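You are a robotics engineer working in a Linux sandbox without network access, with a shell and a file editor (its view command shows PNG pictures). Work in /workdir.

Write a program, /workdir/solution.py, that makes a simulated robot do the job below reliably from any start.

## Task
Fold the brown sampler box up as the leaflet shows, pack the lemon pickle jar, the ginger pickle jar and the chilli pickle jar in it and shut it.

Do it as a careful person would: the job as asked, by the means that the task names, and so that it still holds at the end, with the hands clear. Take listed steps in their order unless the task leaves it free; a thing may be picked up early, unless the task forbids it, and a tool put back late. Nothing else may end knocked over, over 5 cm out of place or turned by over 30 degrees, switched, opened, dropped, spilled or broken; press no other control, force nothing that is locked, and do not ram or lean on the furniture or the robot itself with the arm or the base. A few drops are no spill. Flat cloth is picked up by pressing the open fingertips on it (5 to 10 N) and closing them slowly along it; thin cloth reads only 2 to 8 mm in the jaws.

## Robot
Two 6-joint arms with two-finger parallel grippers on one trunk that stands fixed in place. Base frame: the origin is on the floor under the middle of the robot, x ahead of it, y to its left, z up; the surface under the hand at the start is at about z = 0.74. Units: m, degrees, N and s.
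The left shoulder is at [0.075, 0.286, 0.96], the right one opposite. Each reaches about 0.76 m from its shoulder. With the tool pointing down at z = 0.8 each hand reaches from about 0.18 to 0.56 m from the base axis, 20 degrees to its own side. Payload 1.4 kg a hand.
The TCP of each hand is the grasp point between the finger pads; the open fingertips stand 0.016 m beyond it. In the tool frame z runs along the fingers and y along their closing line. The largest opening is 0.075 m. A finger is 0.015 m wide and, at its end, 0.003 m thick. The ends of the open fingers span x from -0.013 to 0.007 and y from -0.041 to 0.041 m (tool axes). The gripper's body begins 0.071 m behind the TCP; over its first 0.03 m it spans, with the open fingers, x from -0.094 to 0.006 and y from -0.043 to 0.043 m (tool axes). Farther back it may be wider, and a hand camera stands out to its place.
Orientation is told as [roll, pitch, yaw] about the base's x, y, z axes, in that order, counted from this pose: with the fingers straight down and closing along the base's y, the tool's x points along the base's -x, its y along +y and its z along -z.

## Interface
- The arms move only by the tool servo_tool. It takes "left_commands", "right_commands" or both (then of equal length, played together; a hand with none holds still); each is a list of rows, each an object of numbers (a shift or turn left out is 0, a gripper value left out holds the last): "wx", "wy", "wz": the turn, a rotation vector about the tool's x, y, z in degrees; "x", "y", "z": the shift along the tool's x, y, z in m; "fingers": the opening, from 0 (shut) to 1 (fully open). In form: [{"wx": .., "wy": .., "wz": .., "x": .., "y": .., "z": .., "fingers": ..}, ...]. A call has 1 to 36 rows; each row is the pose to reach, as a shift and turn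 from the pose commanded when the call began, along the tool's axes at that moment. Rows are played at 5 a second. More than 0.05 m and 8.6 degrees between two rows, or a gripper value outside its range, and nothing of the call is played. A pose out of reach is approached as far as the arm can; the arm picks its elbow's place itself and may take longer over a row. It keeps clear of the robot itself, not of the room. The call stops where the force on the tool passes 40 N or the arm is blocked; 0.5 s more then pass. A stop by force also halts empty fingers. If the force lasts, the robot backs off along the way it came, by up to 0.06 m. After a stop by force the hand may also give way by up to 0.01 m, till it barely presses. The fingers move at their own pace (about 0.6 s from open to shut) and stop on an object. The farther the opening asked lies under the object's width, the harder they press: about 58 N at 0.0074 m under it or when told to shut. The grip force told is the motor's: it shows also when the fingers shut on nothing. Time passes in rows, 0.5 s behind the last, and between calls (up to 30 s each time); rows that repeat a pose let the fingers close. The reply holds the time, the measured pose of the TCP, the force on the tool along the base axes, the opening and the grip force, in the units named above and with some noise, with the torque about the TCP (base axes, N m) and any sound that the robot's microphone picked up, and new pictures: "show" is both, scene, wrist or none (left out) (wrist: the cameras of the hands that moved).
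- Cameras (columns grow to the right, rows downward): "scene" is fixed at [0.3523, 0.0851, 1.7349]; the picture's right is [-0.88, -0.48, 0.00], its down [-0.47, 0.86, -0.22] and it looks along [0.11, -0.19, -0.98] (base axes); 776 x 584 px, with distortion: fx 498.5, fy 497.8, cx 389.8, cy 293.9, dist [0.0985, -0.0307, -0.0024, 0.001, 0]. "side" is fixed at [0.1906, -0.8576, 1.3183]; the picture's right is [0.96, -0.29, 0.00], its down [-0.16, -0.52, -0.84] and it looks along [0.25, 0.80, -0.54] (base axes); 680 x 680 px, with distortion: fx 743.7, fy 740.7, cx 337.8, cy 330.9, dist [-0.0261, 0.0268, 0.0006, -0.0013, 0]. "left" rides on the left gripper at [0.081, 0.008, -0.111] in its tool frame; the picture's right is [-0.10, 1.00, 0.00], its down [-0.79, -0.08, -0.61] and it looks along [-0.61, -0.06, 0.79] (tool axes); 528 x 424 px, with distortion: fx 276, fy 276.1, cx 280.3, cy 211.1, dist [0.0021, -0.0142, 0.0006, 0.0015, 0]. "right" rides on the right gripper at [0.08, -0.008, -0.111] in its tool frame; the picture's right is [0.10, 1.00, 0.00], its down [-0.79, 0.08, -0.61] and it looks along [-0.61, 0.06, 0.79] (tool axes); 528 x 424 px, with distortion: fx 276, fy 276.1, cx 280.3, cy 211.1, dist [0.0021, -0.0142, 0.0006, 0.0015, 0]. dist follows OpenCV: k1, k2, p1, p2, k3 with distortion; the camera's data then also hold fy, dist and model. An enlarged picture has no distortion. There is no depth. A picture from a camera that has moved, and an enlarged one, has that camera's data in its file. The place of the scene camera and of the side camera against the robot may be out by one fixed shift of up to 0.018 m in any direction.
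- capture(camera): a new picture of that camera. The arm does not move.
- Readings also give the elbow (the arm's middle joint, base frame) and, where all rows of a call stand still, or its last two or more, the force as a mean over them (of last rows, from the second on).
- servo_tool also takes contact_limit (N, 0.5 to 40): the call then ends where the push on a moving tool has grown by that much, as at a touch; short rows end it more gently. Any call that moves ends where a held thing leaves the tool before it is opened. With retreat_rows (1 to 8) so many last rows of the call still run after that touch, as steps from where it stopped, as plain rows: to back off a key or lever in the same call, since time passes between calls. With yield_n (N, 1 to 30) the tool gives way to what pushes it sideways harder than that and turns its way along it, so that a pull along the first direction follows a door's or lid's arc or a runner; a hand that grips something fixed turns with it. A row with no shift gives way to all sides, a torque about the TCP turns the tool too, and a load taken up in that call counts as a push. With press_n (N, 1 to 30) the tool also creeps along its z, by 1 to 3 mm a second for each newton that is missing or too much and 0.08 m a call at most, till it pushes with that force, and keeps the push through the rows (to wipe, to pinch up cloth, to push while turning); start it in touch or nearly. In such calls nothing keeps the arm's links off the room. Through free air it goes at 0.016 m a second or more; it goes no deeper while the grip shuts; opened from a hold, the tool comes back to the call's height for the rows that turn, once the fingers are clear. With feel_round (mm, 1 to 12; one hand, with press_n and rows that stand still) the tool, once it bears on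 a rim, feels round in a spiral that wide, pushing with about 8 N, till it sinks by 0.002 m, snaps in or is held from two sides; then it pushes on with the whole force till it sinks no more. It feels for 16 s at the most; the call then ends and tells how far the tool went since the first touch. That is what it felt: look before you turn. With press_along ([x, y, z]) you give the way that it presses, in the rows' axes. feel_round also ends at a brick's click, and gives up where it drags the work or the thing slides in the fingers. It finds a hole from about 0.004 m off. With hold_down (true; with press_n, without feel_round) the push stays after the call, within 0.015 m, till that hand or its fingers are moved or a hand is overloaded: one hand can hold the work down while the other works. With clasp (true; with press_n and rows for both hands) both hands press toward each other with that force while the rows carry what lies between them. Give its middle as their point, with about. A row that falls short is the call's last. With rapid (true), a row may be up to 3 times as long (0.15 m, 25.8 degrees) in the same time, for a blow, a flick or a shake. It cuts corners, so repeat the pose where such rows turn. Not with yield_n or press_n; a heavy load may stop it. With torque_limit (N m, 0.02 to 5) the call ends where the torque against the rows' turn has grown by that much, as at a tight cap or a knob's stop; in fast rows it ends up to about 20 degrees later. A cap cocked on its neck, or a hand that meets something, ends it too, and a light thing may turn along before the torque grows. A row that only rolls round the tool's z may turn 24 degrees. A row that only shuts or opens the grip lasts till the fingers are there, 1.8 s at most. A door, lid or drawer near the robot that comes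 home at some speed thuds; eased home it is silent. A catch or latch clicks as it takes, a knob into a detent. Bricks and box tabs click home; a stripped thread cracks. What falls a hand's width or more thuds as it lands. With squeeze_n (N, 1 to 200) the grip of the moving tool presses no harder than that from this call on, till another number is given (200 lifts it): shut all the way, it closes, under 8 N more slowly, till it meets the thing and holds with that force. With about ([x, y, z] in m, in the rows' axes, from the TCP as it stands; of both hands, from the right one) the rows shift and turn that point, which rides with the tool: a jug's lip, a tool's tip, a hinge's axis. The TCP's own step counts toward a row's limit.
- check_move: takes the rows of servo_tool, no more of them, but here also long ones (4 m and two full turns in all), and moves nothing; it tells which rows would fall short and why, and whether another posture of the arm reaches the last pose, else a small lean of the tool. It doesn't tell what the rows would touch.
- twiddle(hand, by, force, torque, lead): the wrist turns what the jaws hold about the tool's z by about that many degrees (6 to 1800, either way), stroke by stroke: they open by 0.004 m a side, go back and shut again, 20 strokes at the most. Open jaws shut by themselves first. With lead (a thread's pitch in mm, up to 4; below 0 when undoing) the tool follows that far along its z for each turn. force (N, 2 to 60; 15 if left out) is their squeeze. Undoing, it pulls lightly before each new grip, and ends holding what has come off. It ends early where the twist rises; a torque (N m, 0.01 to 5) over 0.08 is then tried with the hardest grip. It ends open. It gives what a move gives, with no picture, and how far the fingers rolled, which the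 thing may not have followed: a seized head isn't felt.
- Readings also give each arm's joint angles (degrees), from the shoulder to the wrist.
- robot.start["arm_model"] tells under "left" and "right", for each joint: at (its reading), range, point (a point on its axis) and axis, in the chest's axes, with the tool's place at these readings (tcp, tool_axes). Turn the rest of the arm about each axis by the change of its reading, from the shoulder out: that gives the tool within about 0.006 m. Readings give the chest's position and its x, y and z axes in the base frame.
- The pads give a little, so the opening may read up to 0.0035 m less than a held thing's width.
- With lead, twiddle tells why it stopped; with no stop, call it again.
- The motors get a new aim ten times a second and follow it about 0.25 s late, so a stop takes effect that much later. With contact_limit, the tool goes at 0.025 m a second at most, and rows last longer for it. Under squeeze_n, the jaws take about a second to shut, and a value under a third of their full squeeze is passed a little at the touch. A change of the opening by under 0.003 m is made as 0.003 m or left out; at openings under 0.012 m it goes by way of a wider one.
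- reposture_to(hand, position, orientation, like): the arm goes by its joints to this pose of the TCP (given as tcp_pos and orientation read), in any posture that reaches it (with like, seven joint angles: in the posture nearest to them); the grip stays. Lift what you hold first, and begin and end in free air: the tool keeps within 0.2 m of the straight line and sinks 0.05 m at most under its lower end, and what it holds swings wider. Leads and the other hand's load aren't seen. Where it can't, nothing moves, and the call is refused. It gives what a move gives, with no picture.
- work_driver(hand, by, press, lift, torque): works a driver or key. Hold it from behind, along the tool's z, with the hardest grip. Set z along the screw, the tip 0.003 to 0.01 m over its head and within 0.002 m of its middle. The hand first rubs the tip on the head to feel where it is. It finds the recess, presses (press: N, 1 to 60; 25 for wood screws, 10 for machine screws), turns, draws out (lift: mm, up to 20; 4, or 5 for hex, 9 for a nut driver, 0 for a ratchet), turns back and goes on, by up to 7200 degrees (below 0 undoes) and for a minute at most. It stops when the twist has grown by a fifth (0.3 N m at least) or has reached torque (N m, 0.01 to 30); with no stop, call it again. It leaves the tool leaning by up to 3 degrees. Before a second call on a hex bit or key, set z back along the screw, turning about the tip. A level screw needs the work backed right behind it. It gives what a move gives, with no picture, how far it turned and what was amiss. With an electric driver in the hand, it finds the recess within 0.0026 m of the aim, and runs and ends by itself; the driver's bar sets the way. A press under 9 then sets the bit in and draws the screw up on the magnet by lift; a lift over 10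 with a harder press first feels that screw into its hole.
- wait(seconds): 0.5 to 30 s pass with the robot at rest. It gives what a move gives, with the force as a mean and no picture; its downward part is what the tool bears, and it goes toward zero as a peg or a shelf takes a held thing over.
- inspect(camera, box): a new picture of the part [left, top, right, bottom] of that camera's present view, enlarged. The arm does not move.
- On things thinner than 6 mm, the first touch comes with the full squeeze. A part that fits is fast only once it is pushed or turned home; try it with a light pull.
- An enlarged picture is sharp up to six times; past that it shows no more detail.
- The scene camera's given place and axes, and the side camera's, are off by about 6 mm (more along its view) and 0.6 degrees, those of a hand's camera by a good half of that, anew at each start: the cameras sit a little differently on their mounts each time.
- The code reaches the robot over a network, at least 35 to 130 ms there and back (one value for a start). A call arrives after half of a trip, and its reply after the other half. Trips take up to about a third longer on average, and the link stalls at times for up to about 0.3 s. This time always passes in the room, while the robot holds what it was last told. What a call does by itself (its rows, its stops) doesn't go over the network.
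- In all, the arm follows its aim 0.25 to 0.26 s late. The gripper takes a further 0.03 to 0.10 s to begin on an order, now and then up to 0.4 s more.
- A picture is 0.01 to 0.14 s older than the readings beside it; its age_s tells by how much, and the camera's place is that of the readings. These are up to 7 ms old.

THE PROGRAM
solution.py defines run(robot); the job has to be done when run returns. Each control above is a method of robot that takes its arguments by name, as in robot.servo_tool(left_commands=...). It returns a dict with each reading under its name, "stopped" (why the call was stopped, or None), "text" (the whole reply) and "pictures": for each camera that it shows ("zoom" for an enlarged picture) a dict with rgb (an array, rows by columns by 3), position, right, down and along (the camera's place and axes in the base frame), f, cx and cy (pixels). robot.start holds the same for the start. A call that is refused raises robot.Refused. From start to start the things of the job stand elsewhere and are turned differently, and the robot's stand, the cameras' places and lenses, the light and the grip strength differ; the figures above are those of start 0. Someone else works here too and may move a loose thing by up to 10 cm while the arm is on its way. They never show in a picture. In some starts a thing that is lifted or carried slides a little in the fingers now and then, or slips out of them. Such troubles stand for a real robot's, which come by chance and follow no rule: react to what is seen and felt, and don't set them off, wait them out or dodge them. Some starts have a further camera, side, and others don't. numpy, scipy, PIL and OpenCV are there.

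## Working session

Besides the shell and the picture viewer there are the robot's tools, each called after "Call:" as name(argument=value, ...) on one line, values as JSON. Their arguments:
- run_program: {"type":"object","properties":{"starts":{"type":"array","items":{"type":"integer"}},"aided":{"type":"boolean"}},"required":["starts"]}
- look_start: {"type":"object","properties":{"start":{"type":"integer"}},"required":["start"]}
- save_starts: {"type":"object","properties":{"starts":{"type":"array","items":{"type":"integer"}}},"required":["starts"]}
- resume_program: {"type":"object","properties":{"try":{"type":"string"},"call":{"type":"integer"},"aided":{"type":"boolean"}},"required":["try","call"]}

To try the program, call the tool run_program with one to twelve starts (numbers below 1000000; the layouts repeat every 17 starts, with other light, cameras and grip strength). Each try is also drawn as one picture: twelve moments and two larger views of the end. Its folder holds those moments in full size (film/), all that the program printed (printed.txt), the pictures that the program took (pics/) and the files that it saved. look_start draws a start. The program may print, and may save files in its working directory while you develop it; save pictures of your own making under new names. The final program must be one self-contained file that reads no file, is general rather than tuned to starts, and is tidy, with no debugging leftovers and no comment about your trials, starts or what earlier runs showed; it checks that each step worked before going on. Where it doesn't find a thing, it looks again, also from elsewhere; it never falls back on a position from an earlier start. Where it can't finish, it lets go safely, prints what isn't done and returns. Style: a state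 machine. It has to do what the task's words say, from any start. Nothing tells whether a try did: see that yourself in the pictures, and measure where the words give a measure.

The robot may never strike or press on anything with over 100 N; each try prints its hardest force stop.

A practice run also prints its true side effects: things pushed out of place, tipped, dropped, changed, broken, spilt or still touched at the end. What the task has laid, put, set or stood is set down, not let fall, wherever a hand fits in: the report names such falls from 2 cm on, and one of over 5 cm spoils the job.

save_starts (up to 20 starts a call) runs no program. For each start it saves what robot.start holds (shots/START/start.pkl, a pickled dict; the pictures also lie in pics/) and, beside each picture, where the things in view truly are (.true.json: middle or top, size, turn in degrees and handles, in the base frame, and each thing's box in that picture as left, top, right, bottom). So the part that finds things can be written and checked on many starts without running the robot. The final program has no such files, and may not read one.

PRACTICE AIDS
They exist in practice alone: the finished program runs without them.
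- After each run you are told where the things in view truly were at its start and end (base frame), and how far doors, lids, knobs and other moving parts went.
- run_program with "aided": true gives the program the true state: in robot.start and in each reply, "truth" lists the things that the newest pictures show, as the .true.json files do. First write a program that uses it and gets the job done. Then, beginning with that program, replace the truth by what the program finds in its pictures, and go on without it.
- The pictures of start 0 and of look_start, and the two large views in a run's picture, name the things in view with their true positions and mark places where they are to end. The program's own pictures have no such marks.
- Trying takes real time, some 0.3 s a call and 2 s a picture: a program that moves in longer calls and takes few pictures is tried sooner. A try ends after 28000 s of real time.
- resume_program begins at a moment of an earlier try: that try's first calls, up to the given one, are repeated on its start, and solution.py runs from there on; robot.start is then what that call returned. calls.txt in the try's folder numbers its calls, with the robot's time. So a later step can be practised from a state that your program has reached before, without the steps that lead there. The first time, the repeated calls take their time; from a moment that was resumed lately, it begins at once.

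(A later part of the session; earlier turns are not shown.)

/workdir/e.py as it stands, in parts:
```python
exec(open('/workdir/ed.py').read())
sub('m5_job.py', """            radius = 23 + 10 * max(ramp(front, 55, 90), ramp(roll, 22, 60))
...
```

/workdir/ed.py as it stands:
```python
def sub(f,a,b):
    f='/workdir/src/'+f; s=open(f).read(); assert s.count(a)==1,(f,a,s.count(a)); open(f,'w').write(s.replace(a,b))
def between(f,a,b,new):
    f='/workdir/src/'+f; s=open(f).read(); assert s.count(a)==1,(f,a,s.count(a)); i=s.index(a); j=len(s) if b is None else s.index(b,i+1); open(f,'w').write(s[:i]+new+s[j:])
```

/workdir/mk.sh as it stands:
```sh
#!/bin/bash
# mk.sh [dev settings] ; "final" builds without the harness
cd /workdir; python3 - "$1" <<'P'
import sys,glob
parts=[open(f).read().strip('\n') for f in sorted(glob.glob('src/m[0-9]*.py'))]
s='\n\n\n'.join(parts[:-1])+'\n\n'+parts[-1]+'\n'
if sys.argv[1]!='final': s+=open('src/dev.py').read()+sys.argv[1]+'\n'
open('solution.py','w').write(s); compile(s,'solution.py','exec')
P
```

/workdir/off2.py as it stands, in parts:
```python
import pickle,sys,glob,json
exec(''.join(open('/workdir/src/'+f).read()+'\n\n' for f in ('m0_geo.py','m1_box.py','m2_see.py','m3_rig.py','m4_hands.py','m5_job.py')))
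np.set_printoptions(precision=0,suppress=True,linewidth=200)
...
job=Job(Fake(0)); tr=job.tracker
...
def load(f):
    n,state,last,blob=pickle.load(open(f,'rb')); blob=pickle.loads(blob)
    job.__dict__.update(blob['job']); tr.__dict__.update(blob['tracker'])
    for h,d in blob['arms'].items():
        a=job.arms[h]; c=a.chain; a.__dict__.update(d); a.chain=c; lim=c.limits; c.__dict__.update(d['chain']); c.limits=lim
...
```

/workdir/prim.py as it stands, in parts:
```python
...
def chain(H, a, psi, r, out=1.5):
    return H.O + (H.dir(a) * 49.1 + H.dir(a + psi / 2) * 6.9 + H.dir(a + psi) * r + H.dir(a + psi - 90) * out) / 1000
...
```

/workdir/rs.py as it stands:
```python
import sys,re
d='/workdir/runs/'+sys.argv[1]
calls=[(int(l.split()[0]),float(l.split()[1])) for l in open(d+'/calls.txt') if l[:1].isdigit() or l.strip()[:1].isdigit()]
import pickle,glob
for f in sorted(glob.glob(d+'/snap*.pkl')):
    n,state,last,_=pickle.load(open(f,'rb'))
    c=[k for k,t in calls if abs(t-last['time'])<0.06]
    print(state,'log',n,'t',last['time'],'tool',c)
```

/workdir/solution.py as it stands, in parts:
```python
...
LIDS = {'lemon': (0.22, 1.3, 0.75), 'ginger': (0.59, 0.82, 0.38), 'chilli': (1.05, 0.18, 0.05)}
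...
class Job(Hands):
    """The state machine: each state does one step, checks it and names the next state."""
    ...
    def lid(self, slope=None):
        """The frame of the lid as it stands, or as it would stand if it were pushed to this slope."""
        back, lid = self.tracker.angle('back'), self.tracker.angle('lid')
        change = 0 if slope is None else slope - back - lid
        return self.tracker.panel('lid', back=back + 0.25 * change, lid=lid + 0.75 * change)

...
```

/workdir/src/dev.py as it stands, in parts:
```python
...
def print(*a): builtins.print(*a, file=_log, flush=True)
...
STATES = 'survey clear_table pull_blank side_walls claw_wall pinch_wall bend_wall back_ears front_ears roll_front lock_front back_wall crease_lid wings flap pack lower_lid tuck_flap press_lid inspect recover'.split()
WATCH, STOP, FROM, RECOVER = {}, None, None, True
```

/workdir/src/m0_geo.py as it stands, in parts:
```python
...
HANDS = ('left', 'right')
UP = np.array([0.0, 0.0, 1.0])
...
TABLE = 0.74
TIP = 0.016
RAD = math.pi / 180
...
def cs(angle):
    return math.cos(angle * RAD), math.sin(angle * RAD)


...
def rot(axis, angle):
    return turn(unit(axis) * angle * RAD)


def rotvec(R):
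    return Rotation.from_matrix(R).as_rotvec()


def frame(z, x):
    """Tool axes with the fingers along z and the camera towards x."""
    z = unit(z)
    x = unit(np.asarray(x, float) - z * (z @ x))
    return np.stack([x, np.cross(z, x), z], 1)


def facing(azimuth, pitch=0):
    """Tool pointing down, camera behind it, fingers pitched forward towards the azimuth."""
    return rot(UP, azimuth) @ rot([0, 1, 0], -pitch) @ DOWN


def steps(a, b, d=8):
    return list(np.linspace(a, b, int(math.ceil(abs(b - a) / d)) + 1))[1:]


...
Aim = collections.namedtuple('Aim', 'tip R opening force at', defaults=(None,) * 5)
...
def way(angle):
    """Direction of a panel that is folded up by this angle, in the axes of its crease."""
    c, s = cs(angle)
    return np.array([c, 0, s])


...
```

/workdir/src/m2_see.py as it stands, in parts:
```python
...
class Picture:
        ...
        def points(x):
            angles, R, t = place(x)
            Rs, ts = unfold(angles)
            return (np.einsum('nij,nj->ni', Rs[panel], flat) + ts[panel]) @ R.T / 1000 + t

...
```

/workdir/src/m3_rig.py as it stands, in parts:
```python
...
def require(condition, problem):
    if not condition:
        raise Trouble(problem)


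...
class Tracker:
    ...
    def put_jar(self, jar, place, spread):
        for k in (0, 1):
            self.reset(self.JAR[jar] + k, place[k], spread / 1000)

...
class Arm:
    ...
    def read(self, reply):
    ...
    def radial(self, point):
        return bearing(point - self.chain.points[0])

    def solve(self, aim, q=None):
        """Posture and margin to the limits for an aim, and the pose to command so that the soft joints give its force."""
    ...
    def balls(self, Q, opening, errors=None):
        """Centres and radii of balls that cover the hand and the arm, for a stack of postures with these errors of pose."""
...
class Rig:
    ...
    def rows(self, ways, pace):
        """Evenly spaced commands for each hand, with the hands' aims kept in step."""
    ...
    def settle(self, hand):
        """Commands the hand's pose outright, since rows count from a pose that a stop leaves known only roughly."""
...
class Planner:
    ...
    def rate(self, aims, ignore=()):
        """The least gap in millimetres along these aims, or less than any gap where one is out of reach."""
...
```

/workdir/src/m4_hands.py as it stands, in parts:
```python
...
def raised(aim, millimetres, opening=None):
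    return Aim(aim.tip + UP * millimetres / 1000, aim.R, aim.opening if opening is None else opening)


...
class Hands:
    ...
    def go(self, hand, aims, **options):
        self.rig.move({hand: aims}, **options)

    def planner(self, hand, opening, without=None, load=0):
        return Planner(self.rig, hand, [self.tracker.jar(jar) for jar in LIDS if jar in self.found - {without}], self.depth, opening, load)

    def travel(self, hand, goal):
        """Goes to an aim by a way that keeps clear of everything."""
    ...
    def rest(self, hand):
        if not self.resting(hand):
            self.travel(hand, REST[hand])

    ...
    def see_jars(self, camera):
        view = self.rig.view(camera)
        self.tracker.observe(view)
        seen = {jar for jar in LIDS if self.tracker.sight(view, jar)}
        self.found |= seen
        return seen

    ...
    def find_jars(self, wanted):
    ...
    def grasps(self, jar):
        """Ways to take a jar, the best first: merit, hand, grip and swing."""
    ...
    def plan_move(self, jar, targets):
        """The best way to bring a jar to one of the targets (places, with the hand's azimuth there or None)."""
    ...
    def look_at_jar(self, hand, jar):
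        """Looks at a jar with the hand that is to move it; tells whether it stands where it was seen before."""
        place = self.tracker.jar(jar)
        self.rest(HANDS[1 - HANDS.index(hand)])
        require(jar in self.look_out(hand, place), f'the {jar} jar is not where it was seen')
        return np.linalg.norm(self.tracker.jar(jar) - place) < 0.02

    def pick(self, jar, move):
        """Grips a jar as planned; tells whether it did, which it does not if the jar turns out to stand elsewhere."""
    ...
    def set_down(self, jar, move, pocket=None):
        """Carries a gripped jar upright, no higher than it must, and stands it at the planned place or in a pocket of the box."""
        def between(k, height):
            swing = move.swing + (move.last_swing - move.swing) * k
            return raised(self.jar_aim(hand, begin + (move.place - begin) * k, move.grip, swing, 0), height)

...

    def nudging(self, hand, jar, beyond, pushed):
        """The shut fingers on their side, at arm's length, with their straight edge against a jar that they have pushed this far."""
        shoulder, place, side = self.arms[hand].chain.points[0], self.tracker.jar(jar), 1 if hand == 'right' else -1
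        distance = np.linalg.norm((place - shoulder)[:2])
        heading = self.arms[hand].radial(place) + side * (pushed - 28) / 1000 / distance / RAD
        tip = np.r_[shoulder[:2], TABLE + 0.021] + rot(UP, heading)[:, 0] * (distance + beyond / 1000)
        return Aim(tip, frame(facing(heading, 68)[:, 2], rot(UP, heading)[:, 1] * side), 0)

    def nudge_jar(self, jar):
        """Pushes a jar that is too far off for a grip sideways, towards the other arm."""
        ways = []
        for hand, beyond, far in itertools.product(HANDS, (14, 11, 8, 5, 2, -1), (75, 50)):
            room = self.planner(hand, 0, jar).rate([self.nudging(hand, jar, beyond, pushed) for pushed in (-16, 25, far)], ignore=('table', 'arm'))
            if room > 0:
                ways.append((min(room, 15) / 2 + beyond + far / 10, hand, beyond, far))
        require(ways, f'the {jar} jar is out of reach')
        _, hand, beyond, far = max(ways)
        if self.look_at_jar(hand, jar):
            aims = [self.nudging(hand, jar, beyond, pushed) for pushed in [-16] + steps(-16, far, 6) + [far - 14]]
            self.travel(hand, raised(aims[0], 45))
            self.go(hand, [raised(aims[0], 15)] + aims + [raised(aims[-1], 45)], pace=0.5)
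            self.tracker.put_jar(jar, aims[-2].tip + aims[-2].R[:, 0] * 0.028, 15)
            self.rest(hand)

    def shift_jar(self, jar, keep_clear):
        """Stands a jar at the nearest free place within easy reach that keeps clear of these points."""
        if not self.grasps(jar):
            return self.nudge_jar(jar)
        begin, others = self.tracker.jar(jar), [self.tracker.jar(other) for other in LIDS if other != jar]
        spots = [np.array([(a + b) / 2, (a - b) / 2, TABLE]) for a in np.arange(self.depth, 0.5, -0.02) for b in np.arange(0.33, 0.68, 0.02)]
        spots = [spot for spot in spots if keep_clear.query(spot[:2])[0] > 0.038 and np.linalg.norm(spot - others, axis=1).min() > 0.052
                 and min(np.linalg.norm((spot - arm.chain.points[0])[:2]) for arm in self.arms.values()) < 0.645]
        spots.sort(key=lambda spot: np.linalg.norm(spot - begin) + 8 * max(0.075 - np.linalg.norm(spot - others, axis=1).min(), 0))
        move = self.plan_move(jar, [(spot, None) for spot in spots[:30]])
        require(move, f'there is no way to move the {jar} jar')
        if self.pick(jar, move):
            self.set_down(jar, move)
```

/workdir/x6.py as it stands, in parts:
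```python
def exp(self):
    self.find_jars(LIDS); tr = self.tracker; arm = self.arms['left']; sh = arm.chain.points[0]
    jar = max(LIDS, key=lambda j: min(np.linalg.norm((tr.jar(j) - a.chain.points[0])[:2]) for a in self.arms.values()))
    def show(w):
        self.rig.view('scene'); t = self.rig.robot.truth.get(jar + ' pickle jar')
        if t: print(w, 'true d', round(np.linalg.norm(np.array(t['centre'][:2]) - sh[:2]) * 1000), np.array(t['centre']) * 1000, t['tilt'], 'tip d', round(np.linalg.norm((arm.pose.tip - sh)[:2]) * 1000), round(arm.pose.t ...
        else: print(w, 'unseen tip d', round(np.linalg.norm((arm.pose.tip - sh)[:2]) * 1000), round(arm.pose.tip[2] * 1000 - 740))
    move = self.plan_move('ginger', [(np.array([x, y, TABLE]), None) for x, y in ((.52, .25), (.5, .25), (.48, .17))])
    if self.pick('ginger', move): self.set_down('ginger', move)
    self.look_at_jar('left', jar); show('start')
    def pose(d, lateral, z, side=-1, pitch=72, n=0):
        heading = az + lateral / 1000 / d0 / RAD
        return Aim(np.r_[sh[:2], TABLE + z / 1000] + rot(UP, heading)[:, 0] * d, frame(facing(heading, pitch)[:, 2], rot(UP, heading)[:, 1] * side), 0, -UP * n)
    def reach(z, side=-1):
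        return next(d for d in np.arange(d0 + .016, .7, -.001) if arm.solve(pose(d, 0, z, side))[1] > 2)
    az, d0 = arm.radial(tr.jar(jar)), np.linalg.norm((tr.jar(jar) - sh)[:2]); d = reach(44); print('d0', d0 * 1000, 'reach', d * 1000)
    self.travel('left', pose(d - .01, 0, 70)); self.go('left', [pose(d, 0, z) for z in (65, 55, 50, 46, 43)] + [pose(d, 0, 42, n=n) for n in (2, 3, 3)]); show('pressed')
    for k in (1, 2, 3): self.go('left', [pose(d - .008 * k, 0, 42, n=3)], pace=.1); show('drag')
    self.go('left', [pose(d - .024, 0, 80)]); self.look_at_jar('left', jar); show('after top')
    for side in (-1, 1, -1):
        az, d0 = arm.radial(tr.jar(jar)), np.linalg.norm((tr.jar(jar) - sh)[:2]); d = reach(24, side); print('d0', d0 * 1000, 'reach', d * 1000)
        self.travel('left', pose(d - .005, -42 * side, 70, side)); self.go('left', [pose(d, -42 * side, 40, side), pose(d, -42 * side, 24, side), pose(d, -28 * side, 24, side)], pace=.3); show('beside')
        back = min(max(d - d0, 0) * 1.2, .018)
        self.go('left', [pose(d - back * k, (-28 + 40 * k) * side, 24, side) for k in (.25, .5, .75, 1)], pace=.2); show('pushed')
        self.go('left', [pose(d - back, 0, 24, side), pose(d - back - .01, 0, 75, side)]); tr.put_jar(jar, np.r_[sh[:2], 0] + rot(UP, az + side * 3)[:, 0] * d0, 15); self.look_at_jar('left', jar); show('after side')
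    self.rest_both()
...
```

```bash
cd /workdir && python3 rs.py 103_start27 | head -3; python3 - <<'E'
s=open('/workdir/x6.py').read()
s=s.replace("[1] > 2)","[1] > 0)")
s=s.replace("    move = self.plan_move('ginger'","""    def show2(w): print(w, 't', self.rig.robot.last['time'], 'diff', (arm.reading[0] - arm.command[0]) * 1000, rotvec(arm.reading[1] @ arm.command[1].T) / RAD * 10)
    show2('before'); arm.stopped = True; self.rig.settle('left'); show2('settled'); print(self.rig.robot.last['text'][:200].replace('\\n', '|'))
    move = self.plan_move('ginger'""")
s=s.replace("    self.travel('left', pose(d - .01, 0, 70));","""    self.travel('left', pose(d - .01, 0, 70)); tip0, R0 = arm.command; arm.chain.limits[2, 0] = 2 * RAD; rows = []; Q2 = []
    for k in range(8):
        q, m, (tip, R) = arm.solve(pose(d - .004 + .0015 * k, 0, 70), arm.q); Q2.append(round(q[2] / RAD)); rows.append(dict(zip(('x', 'y', 'z', 'wx', 'wy', 'wz'), np.r_[R0.T @ (tip - tip0 - (R - R0)[:, 2] * TIP), rotvec(R0.T @ R) / RAD].tolist())))
    print(Q2, self.rig.robot.check_move(left_commands=rows)['text'][:300]); arm.chain.limits[2, 0] = 15 * RAD
   """)
open('/workdir/x7.py','w').write(s)
E
./mk.sh "$(cat x7.py)
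FROM='exp'"
```

```text
survey log 0 t 0.0 tool []
exp log 14 t 33.9 tool [14]
```

Call:
resume_program(try="103_start27", call=14, aided=true)

```text
start 27: the program ran to its end; ended at 119 s after 57 calls; force stops 0; side effects: none; picture: runs/107_start27/film.png
truly, at the start (base frame, m): brown sampler box middle [0.443, 0.019, 0.741], turned 140.0 degrees; lemon pickle jar middle [0.639, 0.212, 0.76], turned -66.0 degrees; brown sampler box inside top [0.442, 0.018, 0.743], turned 140.0 degrees; ginger pickle jar middle [0.679, 0.127, 0.76], turned 172.0 degrees; chilli pickle jar middle [0.747, -0.003, 0.76], turned -141.0 degrees; brown sampler box back wall middle [0.372, -0.067, 0.741], turned to -0.0 degrees (shut 90.0, open 0.0); brown sampler box lid middle [0.305, -0.148, 0.741], turned to 0.0 degrees (shut 90.0, open 0.0); brown sampler box right front ear middle [0.434, 0.173, 0.741], turned to -0.0 degrees (shut 90.0, open 0.0); brown sampler box right back ear middle [0.291, 0.001, 0.741], turned to 0.0 degrees (shut 90.0, open 0.0); brown sampler box right lid wing middle [0.229, -0.089, 0.741], turned to 0.0 degrees (shut 90.0, open 0.0); brown sampler box right side middle [0.362, 0.087, 0.741], turned to 0.0 degrees (shut 90.0, open 0.0); brown sampler box left lid wing middle [0.377, -0.212, 0.741], turned to 0.0 degrees (shut 90.0, open 0.0); brown sampler box left back ear middle [0.454, -0.134, 0.741], turned to 0.0 degrees (shut 90.0, open 0.0); brown sampler box lid flap middle [0.24, -0.226, 0.741], turned to 0.0 degrees (shut 90.0, open 0.0); brown sampler box front wall middle [0.514, 0.105, 0.741], turned to -0.0 degrees (shut 90.0, open 0.0); brown sampler box wall top middle [0.532, 0.126, 0.741], turned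 to -0.0 degrees (shut 90.0, open 0.0)
truly, at the end (base frame, m): brown sampler box middle [0.443, 0.019, 0.741], turned 140.0 degrees; lemon pickle jar middle [0.639, 0.212, 0.76], turned -66.0 degrees; brown sampler box inside top [0.442, 0.018, 0.743], turned 140.0 degrees; ginger pickle jar middle [0.501, 0.252, 0.76], turned -179.0 degrees; chilli pickle jar middle [0.712, -0.039, 0.76], turned -126.0 degrees; brown sampler box lid flap middle [0.24, -0.226, 0.741], turned to 0.0 degrees (shut 90.0, open 0.0); brown sampler box right front ear middle [0.434, 0.173, 0.741], turned to -0.0 degrees (shut 90.0, open 0.0); brown sampler box right side middle [0.362, 0.087, 0.741], turned to 0.0 degrees (shut 90.0, open 0.0); brown sampler box left lid wing middle [0.377, -0.212, 0.741], turned to 0.0 degrees (shut 90.0, open 0.0); brown sampler box lid middle [0.305, -0.148, 0.741], turned to 0.0 degrees (shut 90.0, open 0.0); brown sampler box right back ear middle [0.291, 0.001, 0.741], turned to 0.0 degrees (shut 90.0, open 0.0); brown sampler box front wall middle [0.514, 0.105, 0.741], turned to -0.0 degrees (shut 90.0, open 0.0); leaflet middle [0.608, -0.298, 0.873], turned -152.0 degrees; brown sampler box wall top middle [0.532, 0.126, 0.741], turned to -0.0 degrees (shut 90.0, open 0.0); brown sampler box inner wall middle [0.55, 0.147, 0.741], turned to 0.0 degrees (shut 90.0, open 0.0); brown sampler box right lid wing middle [0.229, -0.089, 0.741], turned to 0.0 degrees (shut 90.0, open 0.0)
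truly, parts that move: brown sampler box back wall turns from 90 (shut) to 0 (open) degrees: -0 at the start, -0 to -0 on the way, -0 at the end; brown sampler box lid turns from 90 (shut) to 0 (open) degrees: 0 at the start, 0 to 0 on the way, 0 at the end; brown sampler box right front ear turns from 90 (shut) to 0 (open) degrees: -0 at the start, -0 to -0 on the way, -0 at the end; brown sampler box right back ear turns from 90 (shut) to 0 (open) degrees: 0 at the start, 0 to 0 on the way, 0 at the end; brown sampler box right lid wing turns from 90 (shut) to 0 (open) degrees: 0 at the start, 0 to 0 on the way, 0 at the end; brown sampler box right side turns from 90 (shut) to 0 (open) degrees: 0 at the start, 0 to 0 on the way, 0 at the end; brown sampler box left lid wing turns from 90 (shut) to 0 (open) degrees: 0 at the start, 0 to 0 on the way, 0 at the end; brown sampler box left back ear turns from 90 (shut) to 0 (open) degrees: 0 at the start, 0 to 0 on the way, 0 at the end
```

```bash
cd /workdir && cut -c1-330 runs/107_start27/log.txt; cat runs/107_start27/calls.txt | sed -n 15,20p
```

```text
resumed 0.0 /workdir/runs/104_start27/snap015.pkl
== exp call 15 t34 cpu1
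  a0 S find_jars<exp:2184 s0.85 z0 box(443 19 50 t0) err(9 -2 0.4)
before t 33.9 diff [ 3. -1. -1.] [ 3. -2.  2.]
settled t 35.4 diff [ 0.  0. -0.] [ 3. -1.  2.]
time: 35.4|left_tcp_pos: [0.2633, 0.2743, 0.9652]|left_orientation: [-1.3, 2.8, 3.9]|left_ft_force: [0.6, -1.6, -0.6]|left_torque: [0.0, -0.07, 0.02]|left_width: 0.075|left_grip_force: 0.0|left_joint 
  a4 L look_out<look_at_jar:1292 s0.83 z3 err(15 -3 0.1)
start true d 751 [747.  -3. 760.] 0 tip d 568 109 [23. 51. 62. 39. 88.  3.] [-6.  3. -1.]
d0 764.8718216875645 reach 771.8718216875645
[36, 34, 32, 29, 27, 23, 15, 14] every row is in reach
pressed true d 751 [747.  -3. 760.] 1 tip d 773 44 [ 19. 100.  17.  -7.  84.  93.] [-2.  1.  6.]
drag true d 742 [739.   0. 760.] 0 tip d 766 54 [ 18.  91.  35. -19.  84.  93.] [-7.  2.  6.]
drag true d 741 [738.   1. 760.] 0 tip d 758 44 [ 18.  88.  42. -22.  84.  93.] [ 6. -2.  1.]
drag true d 740 [737.   1. 760.] 0 tip d 749 44 [ 18.  85.  49. -25.  84.  93.] [ 6. -2.  1.]
after top true d 740 [737.   1. 760.] 0 tip d 571 109 [22. 51. 61. 40. 88.  3.] [10. -3. -1.]
d0 764.8532074459285 reach 767.8532074459285
beside true d 739 [736.   0. 760.] 0 tip d 767 21 [ 17. 102.  18. -10.  84.  93.] [ 3. -1. -3.]
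pushed true d 740 [721. -34. 760.] 0 tip d 765 24 [ 20.  97.  27. -15.  84.  93.] [-8.  3.  5.]
after side true d 740 [721. -34. 760.] 0 tip d 571 110 [25. 51. 61. 40. 88.  4.] [ 6. -2.  1.]
d0 760.0718613095202 reach 769.0718613095202
beside true d 740 [721. -34. 760.] 0 tip d 769 23 [ 32. 100.  20. -10.  92. -85.] [-4.  2.  4.]
pushed true d 738 [732.  -5. 760.] 0 tip d 759 23 [ 30.  93.  37. -20.  92. -84.] [11. -6. -6.]
after side true d 738 [732.  -5. 760.] 0 tip d 568 107 [23. 51. 62. 39. 88.  3.] [-6.  3. -1.]
d0 759.3942502778584 reach 768.3942502778584
beside true d 738 [732.  -6. 760.] 0 tip d 771 33 [ 17. 103.  14. -10.  84.  93.] [1. 1. 3.]
pushed true d 735 [712. -39. 760.] 0 tip d 757 23 [ 20.  92.  38. -21.  84.  93.] [11. -3. -7.]
after side true d 735 [712. -39. 760.] 0 tip d 569 108 [26. 51. 62. 40. 88.  3.] [-9.  4. -1.]
The box is folded, packed and shut.
END call 72 t119 cpu8
15 34.0 s capture
16 35.4 s reposture_to
17 38.6 s servo_tool
18 38.7 s capture
19 40.3 s servo_tool
20 40.4 s capture
```

```bash
cd /workdir && cat > /tmp/e5.py <<'E'
exec(open('/workdir/ed.py').read())
between('m4_hands.py',"    def nudging(self, hand, jar, beyond, pushed):","    def shift_jar(",'''    def on_lid(self, hand, jar, side, beyond, z, newtons=0):
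        """The shut fingers on their side at arm's length, the lower one lying on a jar's lid."""
        place = self.tracker.jar(jar)
        axes = rot(UP, self.arms[hand].radial(place))
        return Aim(place + axes @ (beyond, 0, z) / 1000, frame(axes @ way(-18), axes[:, 1] * side), 0, -UP * newtons)

    def drag_jar(self, jar):
        """Draws a jar that is too far off for a grip closer, by its lid."""
        def best_way():
            ways = [(beyond + min(room, 12), hand, side, beyond) for hand, side, beyond in itertools.product(HANDS, (1, -1), range(12, -13, -3))
                    if (room := self.planner(hand, 0, jar).rate([self.on_lid(hand, jar, side, at, 43) for at in (beyond, beyond - 50)], ('table', 'arm'))) > 0]
            require(ways, f'the {jar} jar is out of reach')
            return max(ways)[1:]

        if self.look_at_jar(best_way()[0], jar):
            hand, side, beyond = best_way()
            self.travel(hand, self.on_lid(hand, jar, side, beyond - 10, 75))
            press = [(beyond, z, n) for z, n in ((65, 0), (55, 0), (48, 0), (44, 0), (43, 4), (43, 7), (43, 7))]
            draw = [(at, 43, 8) for at in steps(beyond, beyond - 50, 2.5)] + [(beyond - 50, z, 0) for z in (43, 50, 90)]
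            self.go(hand, [self.on_lid(hand, jar, side, *at) for at in press + draw])
            self.tracker.put_jar(jar, self.on_lid(hand, jar, side, -40, 0).tip, 15)

''')
sub('m4_hands.py',"return self.nudge_jar(jar)","return self.drag_jar(jar)")
E
python3 /tmp/e5.py; cat > x8.py <<'E'
def exp(self):
    self.find_jars(LIDS); tr = self.tracker; arm = self.arms['left']; sh = arm.chain.points[0]
    jar = max(LIDS, key=lambda j: min(np.linalg.norm((tr.jar(j) - a.chain.points[0])[:2]) for a in self.arms.values()))
    def show(w):
        self.rest('left'); self.see_jars('scene'); t = self.rig.robot.truth.get(jar + ' pickle jar')
        print(w, 'true d', round(np.linalg.norm(np.array(t['centre'][:2]) - sh[:2]) * 1000), np.array(t['centre']) * 1000, t['tilt'], self.grasps(jar)[:1])
    move = self.plan_move('ginger', [(np.array([x, y, TABLE]), None) for x, y in ((.52, .25), (.5, .25), (.48, .17))])
    if self.pick('ginger', move): self.set_down('ginger', move)
    show('start')
    for k in range(2): self.drag_jar(jar); show('dragged')
Job.exp = exp; Job.clear_table = lambda self: self.exp; STATES.append('exp'); RECOVER = False; FROM='exp'
E
./mk.sh "$(cat x8.py)"
```

```text
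(no output)
```

Call:
resume_program(try="103_start27", call=14, aided=true)

```text
start 27: the program ran to its end; ended at 101 s after 26 calls; force stops 0; side effects: none; picture: runs/108_start27/film.png
truly, at the start (base frame, m): brown sampler box middle [0.443, 0.019, 0.741], turned 140.0 degrees; lemon pickle jar middle [0.639, 0.212, 0.76], turned -66.0 degrees; brown sampler box inside top [0.442, 0.018, 0.743], turned 140.0 degrees; ginger pickle jar middle [0.679, 0.127, 0.76], turned 172.0 degrees; chilli pickle jar middle [0.747, -0.003, 0.76], turned -141.0 degrees; brown sampler box back wall middle [0.372, -0.067, 0.741], turned to -0.0 degrees (shut 90.0, open 0.0); brown sampler box lid middle [0.305, -0.148, 0.741], turned to 0.0 degrees (shut 90.0, open 0.0); brown sampler box right front ear middle [0.434, 0.173, 0.741], turned to -0.0 degrees (shut 90.0, open 0.0); brown sampler box right back ear middle [0.291, 0.001, 0.741], turned to 0.0 degrees (shut 90.0, open 0.0); brown sampler box right lid wing middle [0.229, -0.089, 0.741], turned to 0.0 degrees (shut 90.0, open 0.0); brown sampler box right side middle [0.362, 0.087, 0.741], turned to 0.0 degrees (shut 90.0, open 0.0); brown sampler box left lid wing middle [0.377, -0.212, 0.741], turned to 0.0 degrees (shut 90.0, open 0.0); brown sampler box left back ear middle [0.454, -0.134, 0.741], turned to 0.0 degrees (shut 90.0, open 0.0); brown sampler box lid flap middle [0.24, -0.226, 0.741], turned to 0.0 degrees (shut 90.0, open 0.0); brown sampler box front wall middle [0.514, 0.105, 0.741], turned to -0.0 degrees (shut 90.0, open 0.0); brown sampler box wall top middle [0.532, 0.126, 0.741], turned to -0.0 degrees (shut 90.0, open 0.0)
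truly, at the end (base frame, m): brown sampler box middle [0.442, 0.019, 0.741], turned 140.0 degrees; lemon pickle jar middle [0.639, 0.212, 0.76], turned -66.0 degrees; brown sampler box inside top [0.441, 0.018, 0.743], turned 140.0 degrees; ginger pickle jar middle [0.506, 0.253, 0.76], turned -179.0 degrees; chilli pickle jar middle [0.709, 0.015, 0.76], turned -87.0 degrees; brown sampler box lid flap middle [0.239, -0.227, 0.741], turned to 0.0 degrees (shut 90.0, open 0.0); brown sampler box right front ear middle [0.432, 0.173, 0.742], turned to 0.0 degrees (shut 90.0, open 0.0); brown sampler box right side middle [0.36, 0.087, 0.741], turned to -0.0 degrees (shut 90.0, open 0.0); brown sampler box left lid wing middle [0.376, -0.212, 0.741], turned to 0.0 degrees (shut 90.0, open 0.0); brown sampler box lid middle [0.304, -0.148, 0.741], turned to 0.0 degrees (shut 90.0, open 0.0); brown sampler box right back ear middle [0.29, 0.001, 0.742], turned to 0.0 degrees (shut 90.0, open 0.0); brown sampler box front wall middle [0.513, 0.105, 0.742], turned to 0.0 degrees (shut 90.0, open 0.0); brown sampler box wall top middle [0.531, 0.126, 0.742], turned to -0.0 degrees (shut 90.0, open 0.0); leaflet middle [0.608, -0.298, 0.873], turned -152.0 degrees; brown sampler box inner wall middle [0.548, 0.148, 0.742], turned to -0.0 degrees (shut 90.0, open 0.0); brown sampler box right lid wing middle [0.228, -0.09, 0.741], turned to 0.0 degrees (shut 90.0, open 0.0)
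truly, parts that move: brown sampler box back wall turns from 90 (shut) to 0 (open) degrees: -0 at the start, -0 to -0 on the way, -0 at the end; brown sampler box lid turns from 90 (shut) to 0 (open) degrees: 0 at the start, 0 to 0 on the way, 0 at the end; brown sampler box right front ear turns from 90 (shut) to 0 (open) degrees: -0 at the start, -0 to -0 on the way, 0 at the end; brown sampler box right back ear turns from 90 (shut) to 0 (open) degrees: 0 at the start, 0 to 0 on the way, 0 at the end; brown sampler box right lid wing turns from 90 (shut) to 0 (open) degrees: 0 at the start, 0 to 0 on the way, 0 at the end; brown sampler box right side turns from 90 (shut) to 0 (open) degrees: 0 at the start, 0 to 0 on the way, -0 at the end; brown sampler box left lid wing turns from 90 (shut) to 0 (open) degrees: 0 at the start, 0 to 0 on the way, 0 at the end; brown sampler box left back ear turns from 90 (shut) to 0 (open) degrees: 0 at the start, 0 to 0 on the way, 0 at the end
```

```bash
cd /workdir && cut -c1-230 runs/108_start27/log.txt; tail -12 runs/108_start27/trace.txt
```

```text
resumed 0.0 /workdir/runs/104_start27/snap015.pkl
== exp call 15 t34 cpu1
  a0 S find_jars<exp:2182 s0.85 z0 box(443 19 50 t0) err(9 -2 0.4)
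  a4 S exp:2189 s0.85 z0 err(13 -3 0.2)
start true d 751 [747.  -3. 760.] 0 []
dragged true d 729 [727.   6. 762.] 90 [(np.float64(-10.0271201403674), 'right', (59, 7), 0)]
dragged true d 709 [709.  15. 760.] 180 [(np.float64(-10.921382335182994), 'left', (59, 7), 0)]
The box is folded, packed and shut.
END call 41 t101 cpu13
24 set_down<exp:2188 l tip[225.  93.  77.] F[ 2. -4. -2.] |5| w42.7 g54
25 set_down<exp:2188 l tip[225.  92.  10.] F[0. 0. 3.] |3| w42.7 g54
26 set_down<exp:2188 l tip[219. 100.  92.] F[ 1. -1. -2.] |2| w53.7 g0
28 travel<rest:1054 l tip[ 75. 307. 208.] F[-1.  2. -3.] |3| w53.7 g0
30 travel<look_out:1242 l tip[122. -63. 110.] F[-3.  9. -0.] |9| w74.6 g0
32 travel<drag_jar:1347 l tip[ 175. -245.   77.] F[ 2. -9. -2.] |9| w0.0 g42
33 drag_jar<exp:2190 l tip[ 164. -207.   89.] F[ 2. -8. -3.] |9| w0.0 g41
34 travel<rest:1054 l tip[ 75. 305. 210.] F[ 2. -3.  1.] |4| w0.0 g42
36 travel<look_out:1242 l tip[120. -62. 112.] F[ 1. -3.  0.] |3| w74.8 g0
38 travel<drag_jar:1347 l tip[ 162. -202.   76.] F[ 1. -4. -1.] |4| w0.0 g42
39 drag_jar<exp:2190 l tip[ 150. -163.   87.] F[ 1. -6. -4.] |7| w0.0 g42
40 travel<rest:1054 l tip[ 75. 304. 210.] F[ 2. -3.  1.] |3| w0.0 g42
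```

```bash
cd /workdir && cat > t38.py <<'E'
exec(open('off2.py').read())
a=job.arms['left']; sh=a.chain.points[0]
for elbow in (15,8):
    a.chain.limits[2,0]=elbow*RAD
    for p in (55,59,61,63,65):
        z=23+90*cs(p)[1]-138*cs(p)[0]
        d=next(d for d in np.arange(.78,.6,-.001) if a.solve(Aim(np.r_[sh[:2],TABLE+z/1000]+rot(UP,-24)[:,0]*d,facing(-24,p)))[1]>0)
        print(elbow,p,round(z),round(d*1000))
lay=pickle.load(open('lay.pkl','rb'))
for i in range(17):
    J=lay[i]['jars']; J=list(J.values()) if isinstance(J,dict) else J
    print(i,[round(min(np.linalg.norm(np.array(j[:2])-b.chain.points[0][:2]) for b in job.arms.values())*1000) for j in J],end='; ')
E
python3 t38.py
```

```text
15 55 18 720
15 59 29 732
15 61 35 738
15 63 41 744
15 65 46 749
8 55 18 721
8 59 29 733
8 61 35 739
8 63 41 744
8 65 46 749
0 [478, 605, 583]; 1 [368, 579, 459]; 2 [562, 505, 593]; 3 [727, 598, 546]; 4 [597, 478, 567]; 5 [427, 596, 709]; 6 [674, 480, 521]; 7 [630, 429, 533]; 8 [512, 634, 633]; 9 [467, 621, 521]; 10 [585, 642, 748]; 11 [538, 462, 586]; 12 [676, 541, 468]; 13 [576, 399, 693]; 14 [664, 641, 515]; 15 [441, 596, 454]; 16 [418, 514, 621]; 
```

```bash
cd /workdir && grep -l nudge runs/*/log.txt runs/*/trace.txt; for f in $(grep -l nudge runs/*/trace.txt); do grep -h -A1 nudge $f | head -8; done; for f in $(grep -l nudge runs/*/log.txt); do grep -h -B1 -A1 nudge $f | cut -c1-200 | head -6; done; cat > t39.py <<'E'
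exec(open('off2.py').read())
a=job.arms['left']; sh=a.chain.points[0]
for z in (16,22):
  for p in (66,70,74,78):
    r=[]
    for yaw in (0,8,15):
        R=frame(facing(-24-yaw,p)[:,2],-rot(UP,-24-yaw)[:,1])
        d=next(d for d in np.arange(.80,.6,-.001) if a.solve(Aim(np.r_[sh[:2],TABLE+z/1000]+rot(UP,-24)[:,0]*d,R))[1]>0); r.append(round(d*1000))
    aim=Aim(np.r_[sh[:2],TABLE+z/1000]+rot(UP,-24)[:,0]*d,R); C,rad=a.balls(a.solve(aim)[0][None],0)
    print(z,p,r,'table gap',((C[0,:,2]-TABLE-rad)*1000)[[5,8,9,10,11,12,18,21,22,23,24,25,27,28,29,30]].min().round())
E
python3 t39.py
```

```text
runs/103_start27/log.txt
chilli [754.  -5. 740.] []
TROUBLE the chilli jar is out of reach [('exp', 2138), ('shift_jar', 1331), ('nudge_jar', 1319)]
  a6-8 
16 66 [759, 749, 736] table gap 9.0
16 70 [762, 752, 739] table gap 2.0
16 74 [763, 753, 741] table gap -5.0
16 78 [762, 752, 740] table gap -13.0
22 66 [760, 750, 738] table gap 15.0
22 70 [763, 753, 741] table gap 8.0
22 74 [765, 754, 742] table gap 1.0
22 78 [764, 754, 742] table gap -7.0
```

```bash
cd /workdir && cat > /tmp/e6.py <<'E'
exec(open('/workdir/ed.py').read())
between('m4_hands.py',"    def on_lid(self, hand, jar","    def shift_jar(",'''    def nudging(self, hand, jar, beyond, pushed):
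        """The shut fingers on their side, at arm's length, with their straight edge against a jar that they have pushed this far."""
        shoulder, place, side = self.arms[hand].chain.points[0], self.tracker.jar(jar), 1 if hand == 'right' else -1
        distance = np.linalg.norm((place - shoulder)[:2])
        axes = rot(UP, self.arms[hand].radial(place) + side * (pushed - 28) / 1000 / distance / RAD)
        tip = np.r_[shoulder[:2], TABLE + 0.021] + axes[:, 0] * (distance + beyond / 1000)
        return Aim(tip, frame(axes @ way(-19), axes[:, 1] * side), 0)

    def nudge_jar(self, jar):
        """Pushes a jar that is too far off for a grip sideways, towards the other arm."""
        def best_way():
            ways = []
            for hand, beyond, far in itertools.product(HANDS, range(14, -9, -2), (60, 40)):
                room = self.planner(hand, 0, jar).rate([self.nudging(hand, jar, beyond, pushed) for pushed in (-18, 20, far)], ignore=('table', 'arm'))
                if room > 0:
                    ways.append((min(room, 15) / 2 + beyond + far / 10, hand, beyond, far))
            require(ways, f'the {jar} jar is out of reach')
            return max(ways)[1:]

        if self.look_at_jar(min(HANDS, key=lambda hand: np.linalg.norm(self.tracker.jar(jar) - self.arms[hand].chain.points[0])), jar):
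            hand, beyond, far = best_way()
            aims = [self.nudging(hand, jar, beyond, pushed) for pushed in [-18] * 2 + steps(-18, far, 4) + [far - 16] * 2]
            self.rest(HANDS[1 - HANDS.index(hand)])
            self.travel(hand, raised(aims[0], 45))
            self.go(hand, [raised(aims[0], 15)] + aims + [raised(aims[-1], 45)], pace=0.5)
            self.tracker.put_jar(jar, aims[-3].tip + aims[-3].R[:, 0] * 0.028, 15)

''')
sub('m4_hands.py',"return self.drag_jar(jar)","return self.nudge_jar(jar)")
sub('m4_hands.py','''        def best_way():
            ways = []
            for hand, beyond, far in itertools.product(HANDS, range(14, -9, -2), (60, 40)):
                room = self.planner(hand, 0, jar).rate([self.nudging(hand, jar, beyond, pushed) for pushed in (-18, 20, far)], ignore=('table', 'arm'))
                if room > 0:
                    ways.append((min(room, 15) / 2 + beyond + far / 10, hand, beyond, far))
            require(ways, f'the {jar} jar is out of reach')
            return max(ways)[1:]

        if self.look_at_jar(min(HANDS, key=lambda hand: np.linalg.norm(self.tracker.jar(jar) - self.arms[hand].chain.points[0])), jar):
            hand, beyond, far = best_way()
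            aims = [self.nudging(hand, jar, beyond, pushed) for pushed in [-18] * 2 + steps(-18, far, 4) + [far - 16] * 2]
            self.rest(HANDS[1 - HANDS.index(hand)])
            self.travel(hand, raised(aims[0], 45))
            self.go(hand, [raised(aims[0], 15)] + aims + [raised(aims[-1], 45)], pace=0.5)
            self.tracker.put_jar(jar, aims[-3].tip + aims[-3].R[:, 0] * 0.028, 15)
''','''        ways = []
        for hand in HANDS:
            self.look_at_jar(hand, jar)
        for hand, beyond, far in itertools.product(HANDS, range(14, -9, -2), (60, 40)):
            room = self.planner(hand, 0, jar).rate([self.nudging(hand, jar, beyond, pushed) for pushed in (-18, 20, far)], ignore=('table', 'arm'))
            if room > 0:
                ways.append((min(room, 15) / 2 + beyond + far / 10, hand, beyond, far))
        require(ways, f'the {jar} jar is out of reach')
        _, hand, beyond, far = max(ways)
        aims = [self.nudging(hand, jar, beyond, pushed) for pushed in [-18] * 2 + steps(-18, far, 4) + [far - 16] * 2]
        self.rest(HANDS[1 - HANDS.index(hand)])
        self.travel(hand, raised(aims[0], 45))
        self.go(hand, [raised(aims[0], 15)] + aims + [raised(aims[-1], 45)], pace=0.5)
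        self.tracker.put_jar(jar, aims[-3].tip + aims[-3].R[:, 0] * 0.028, 15)
''')
E
python3 /tmp/e6.py; ./mk.sh "WATCH={};RECOVER=True"
```

```text
(no output)
```

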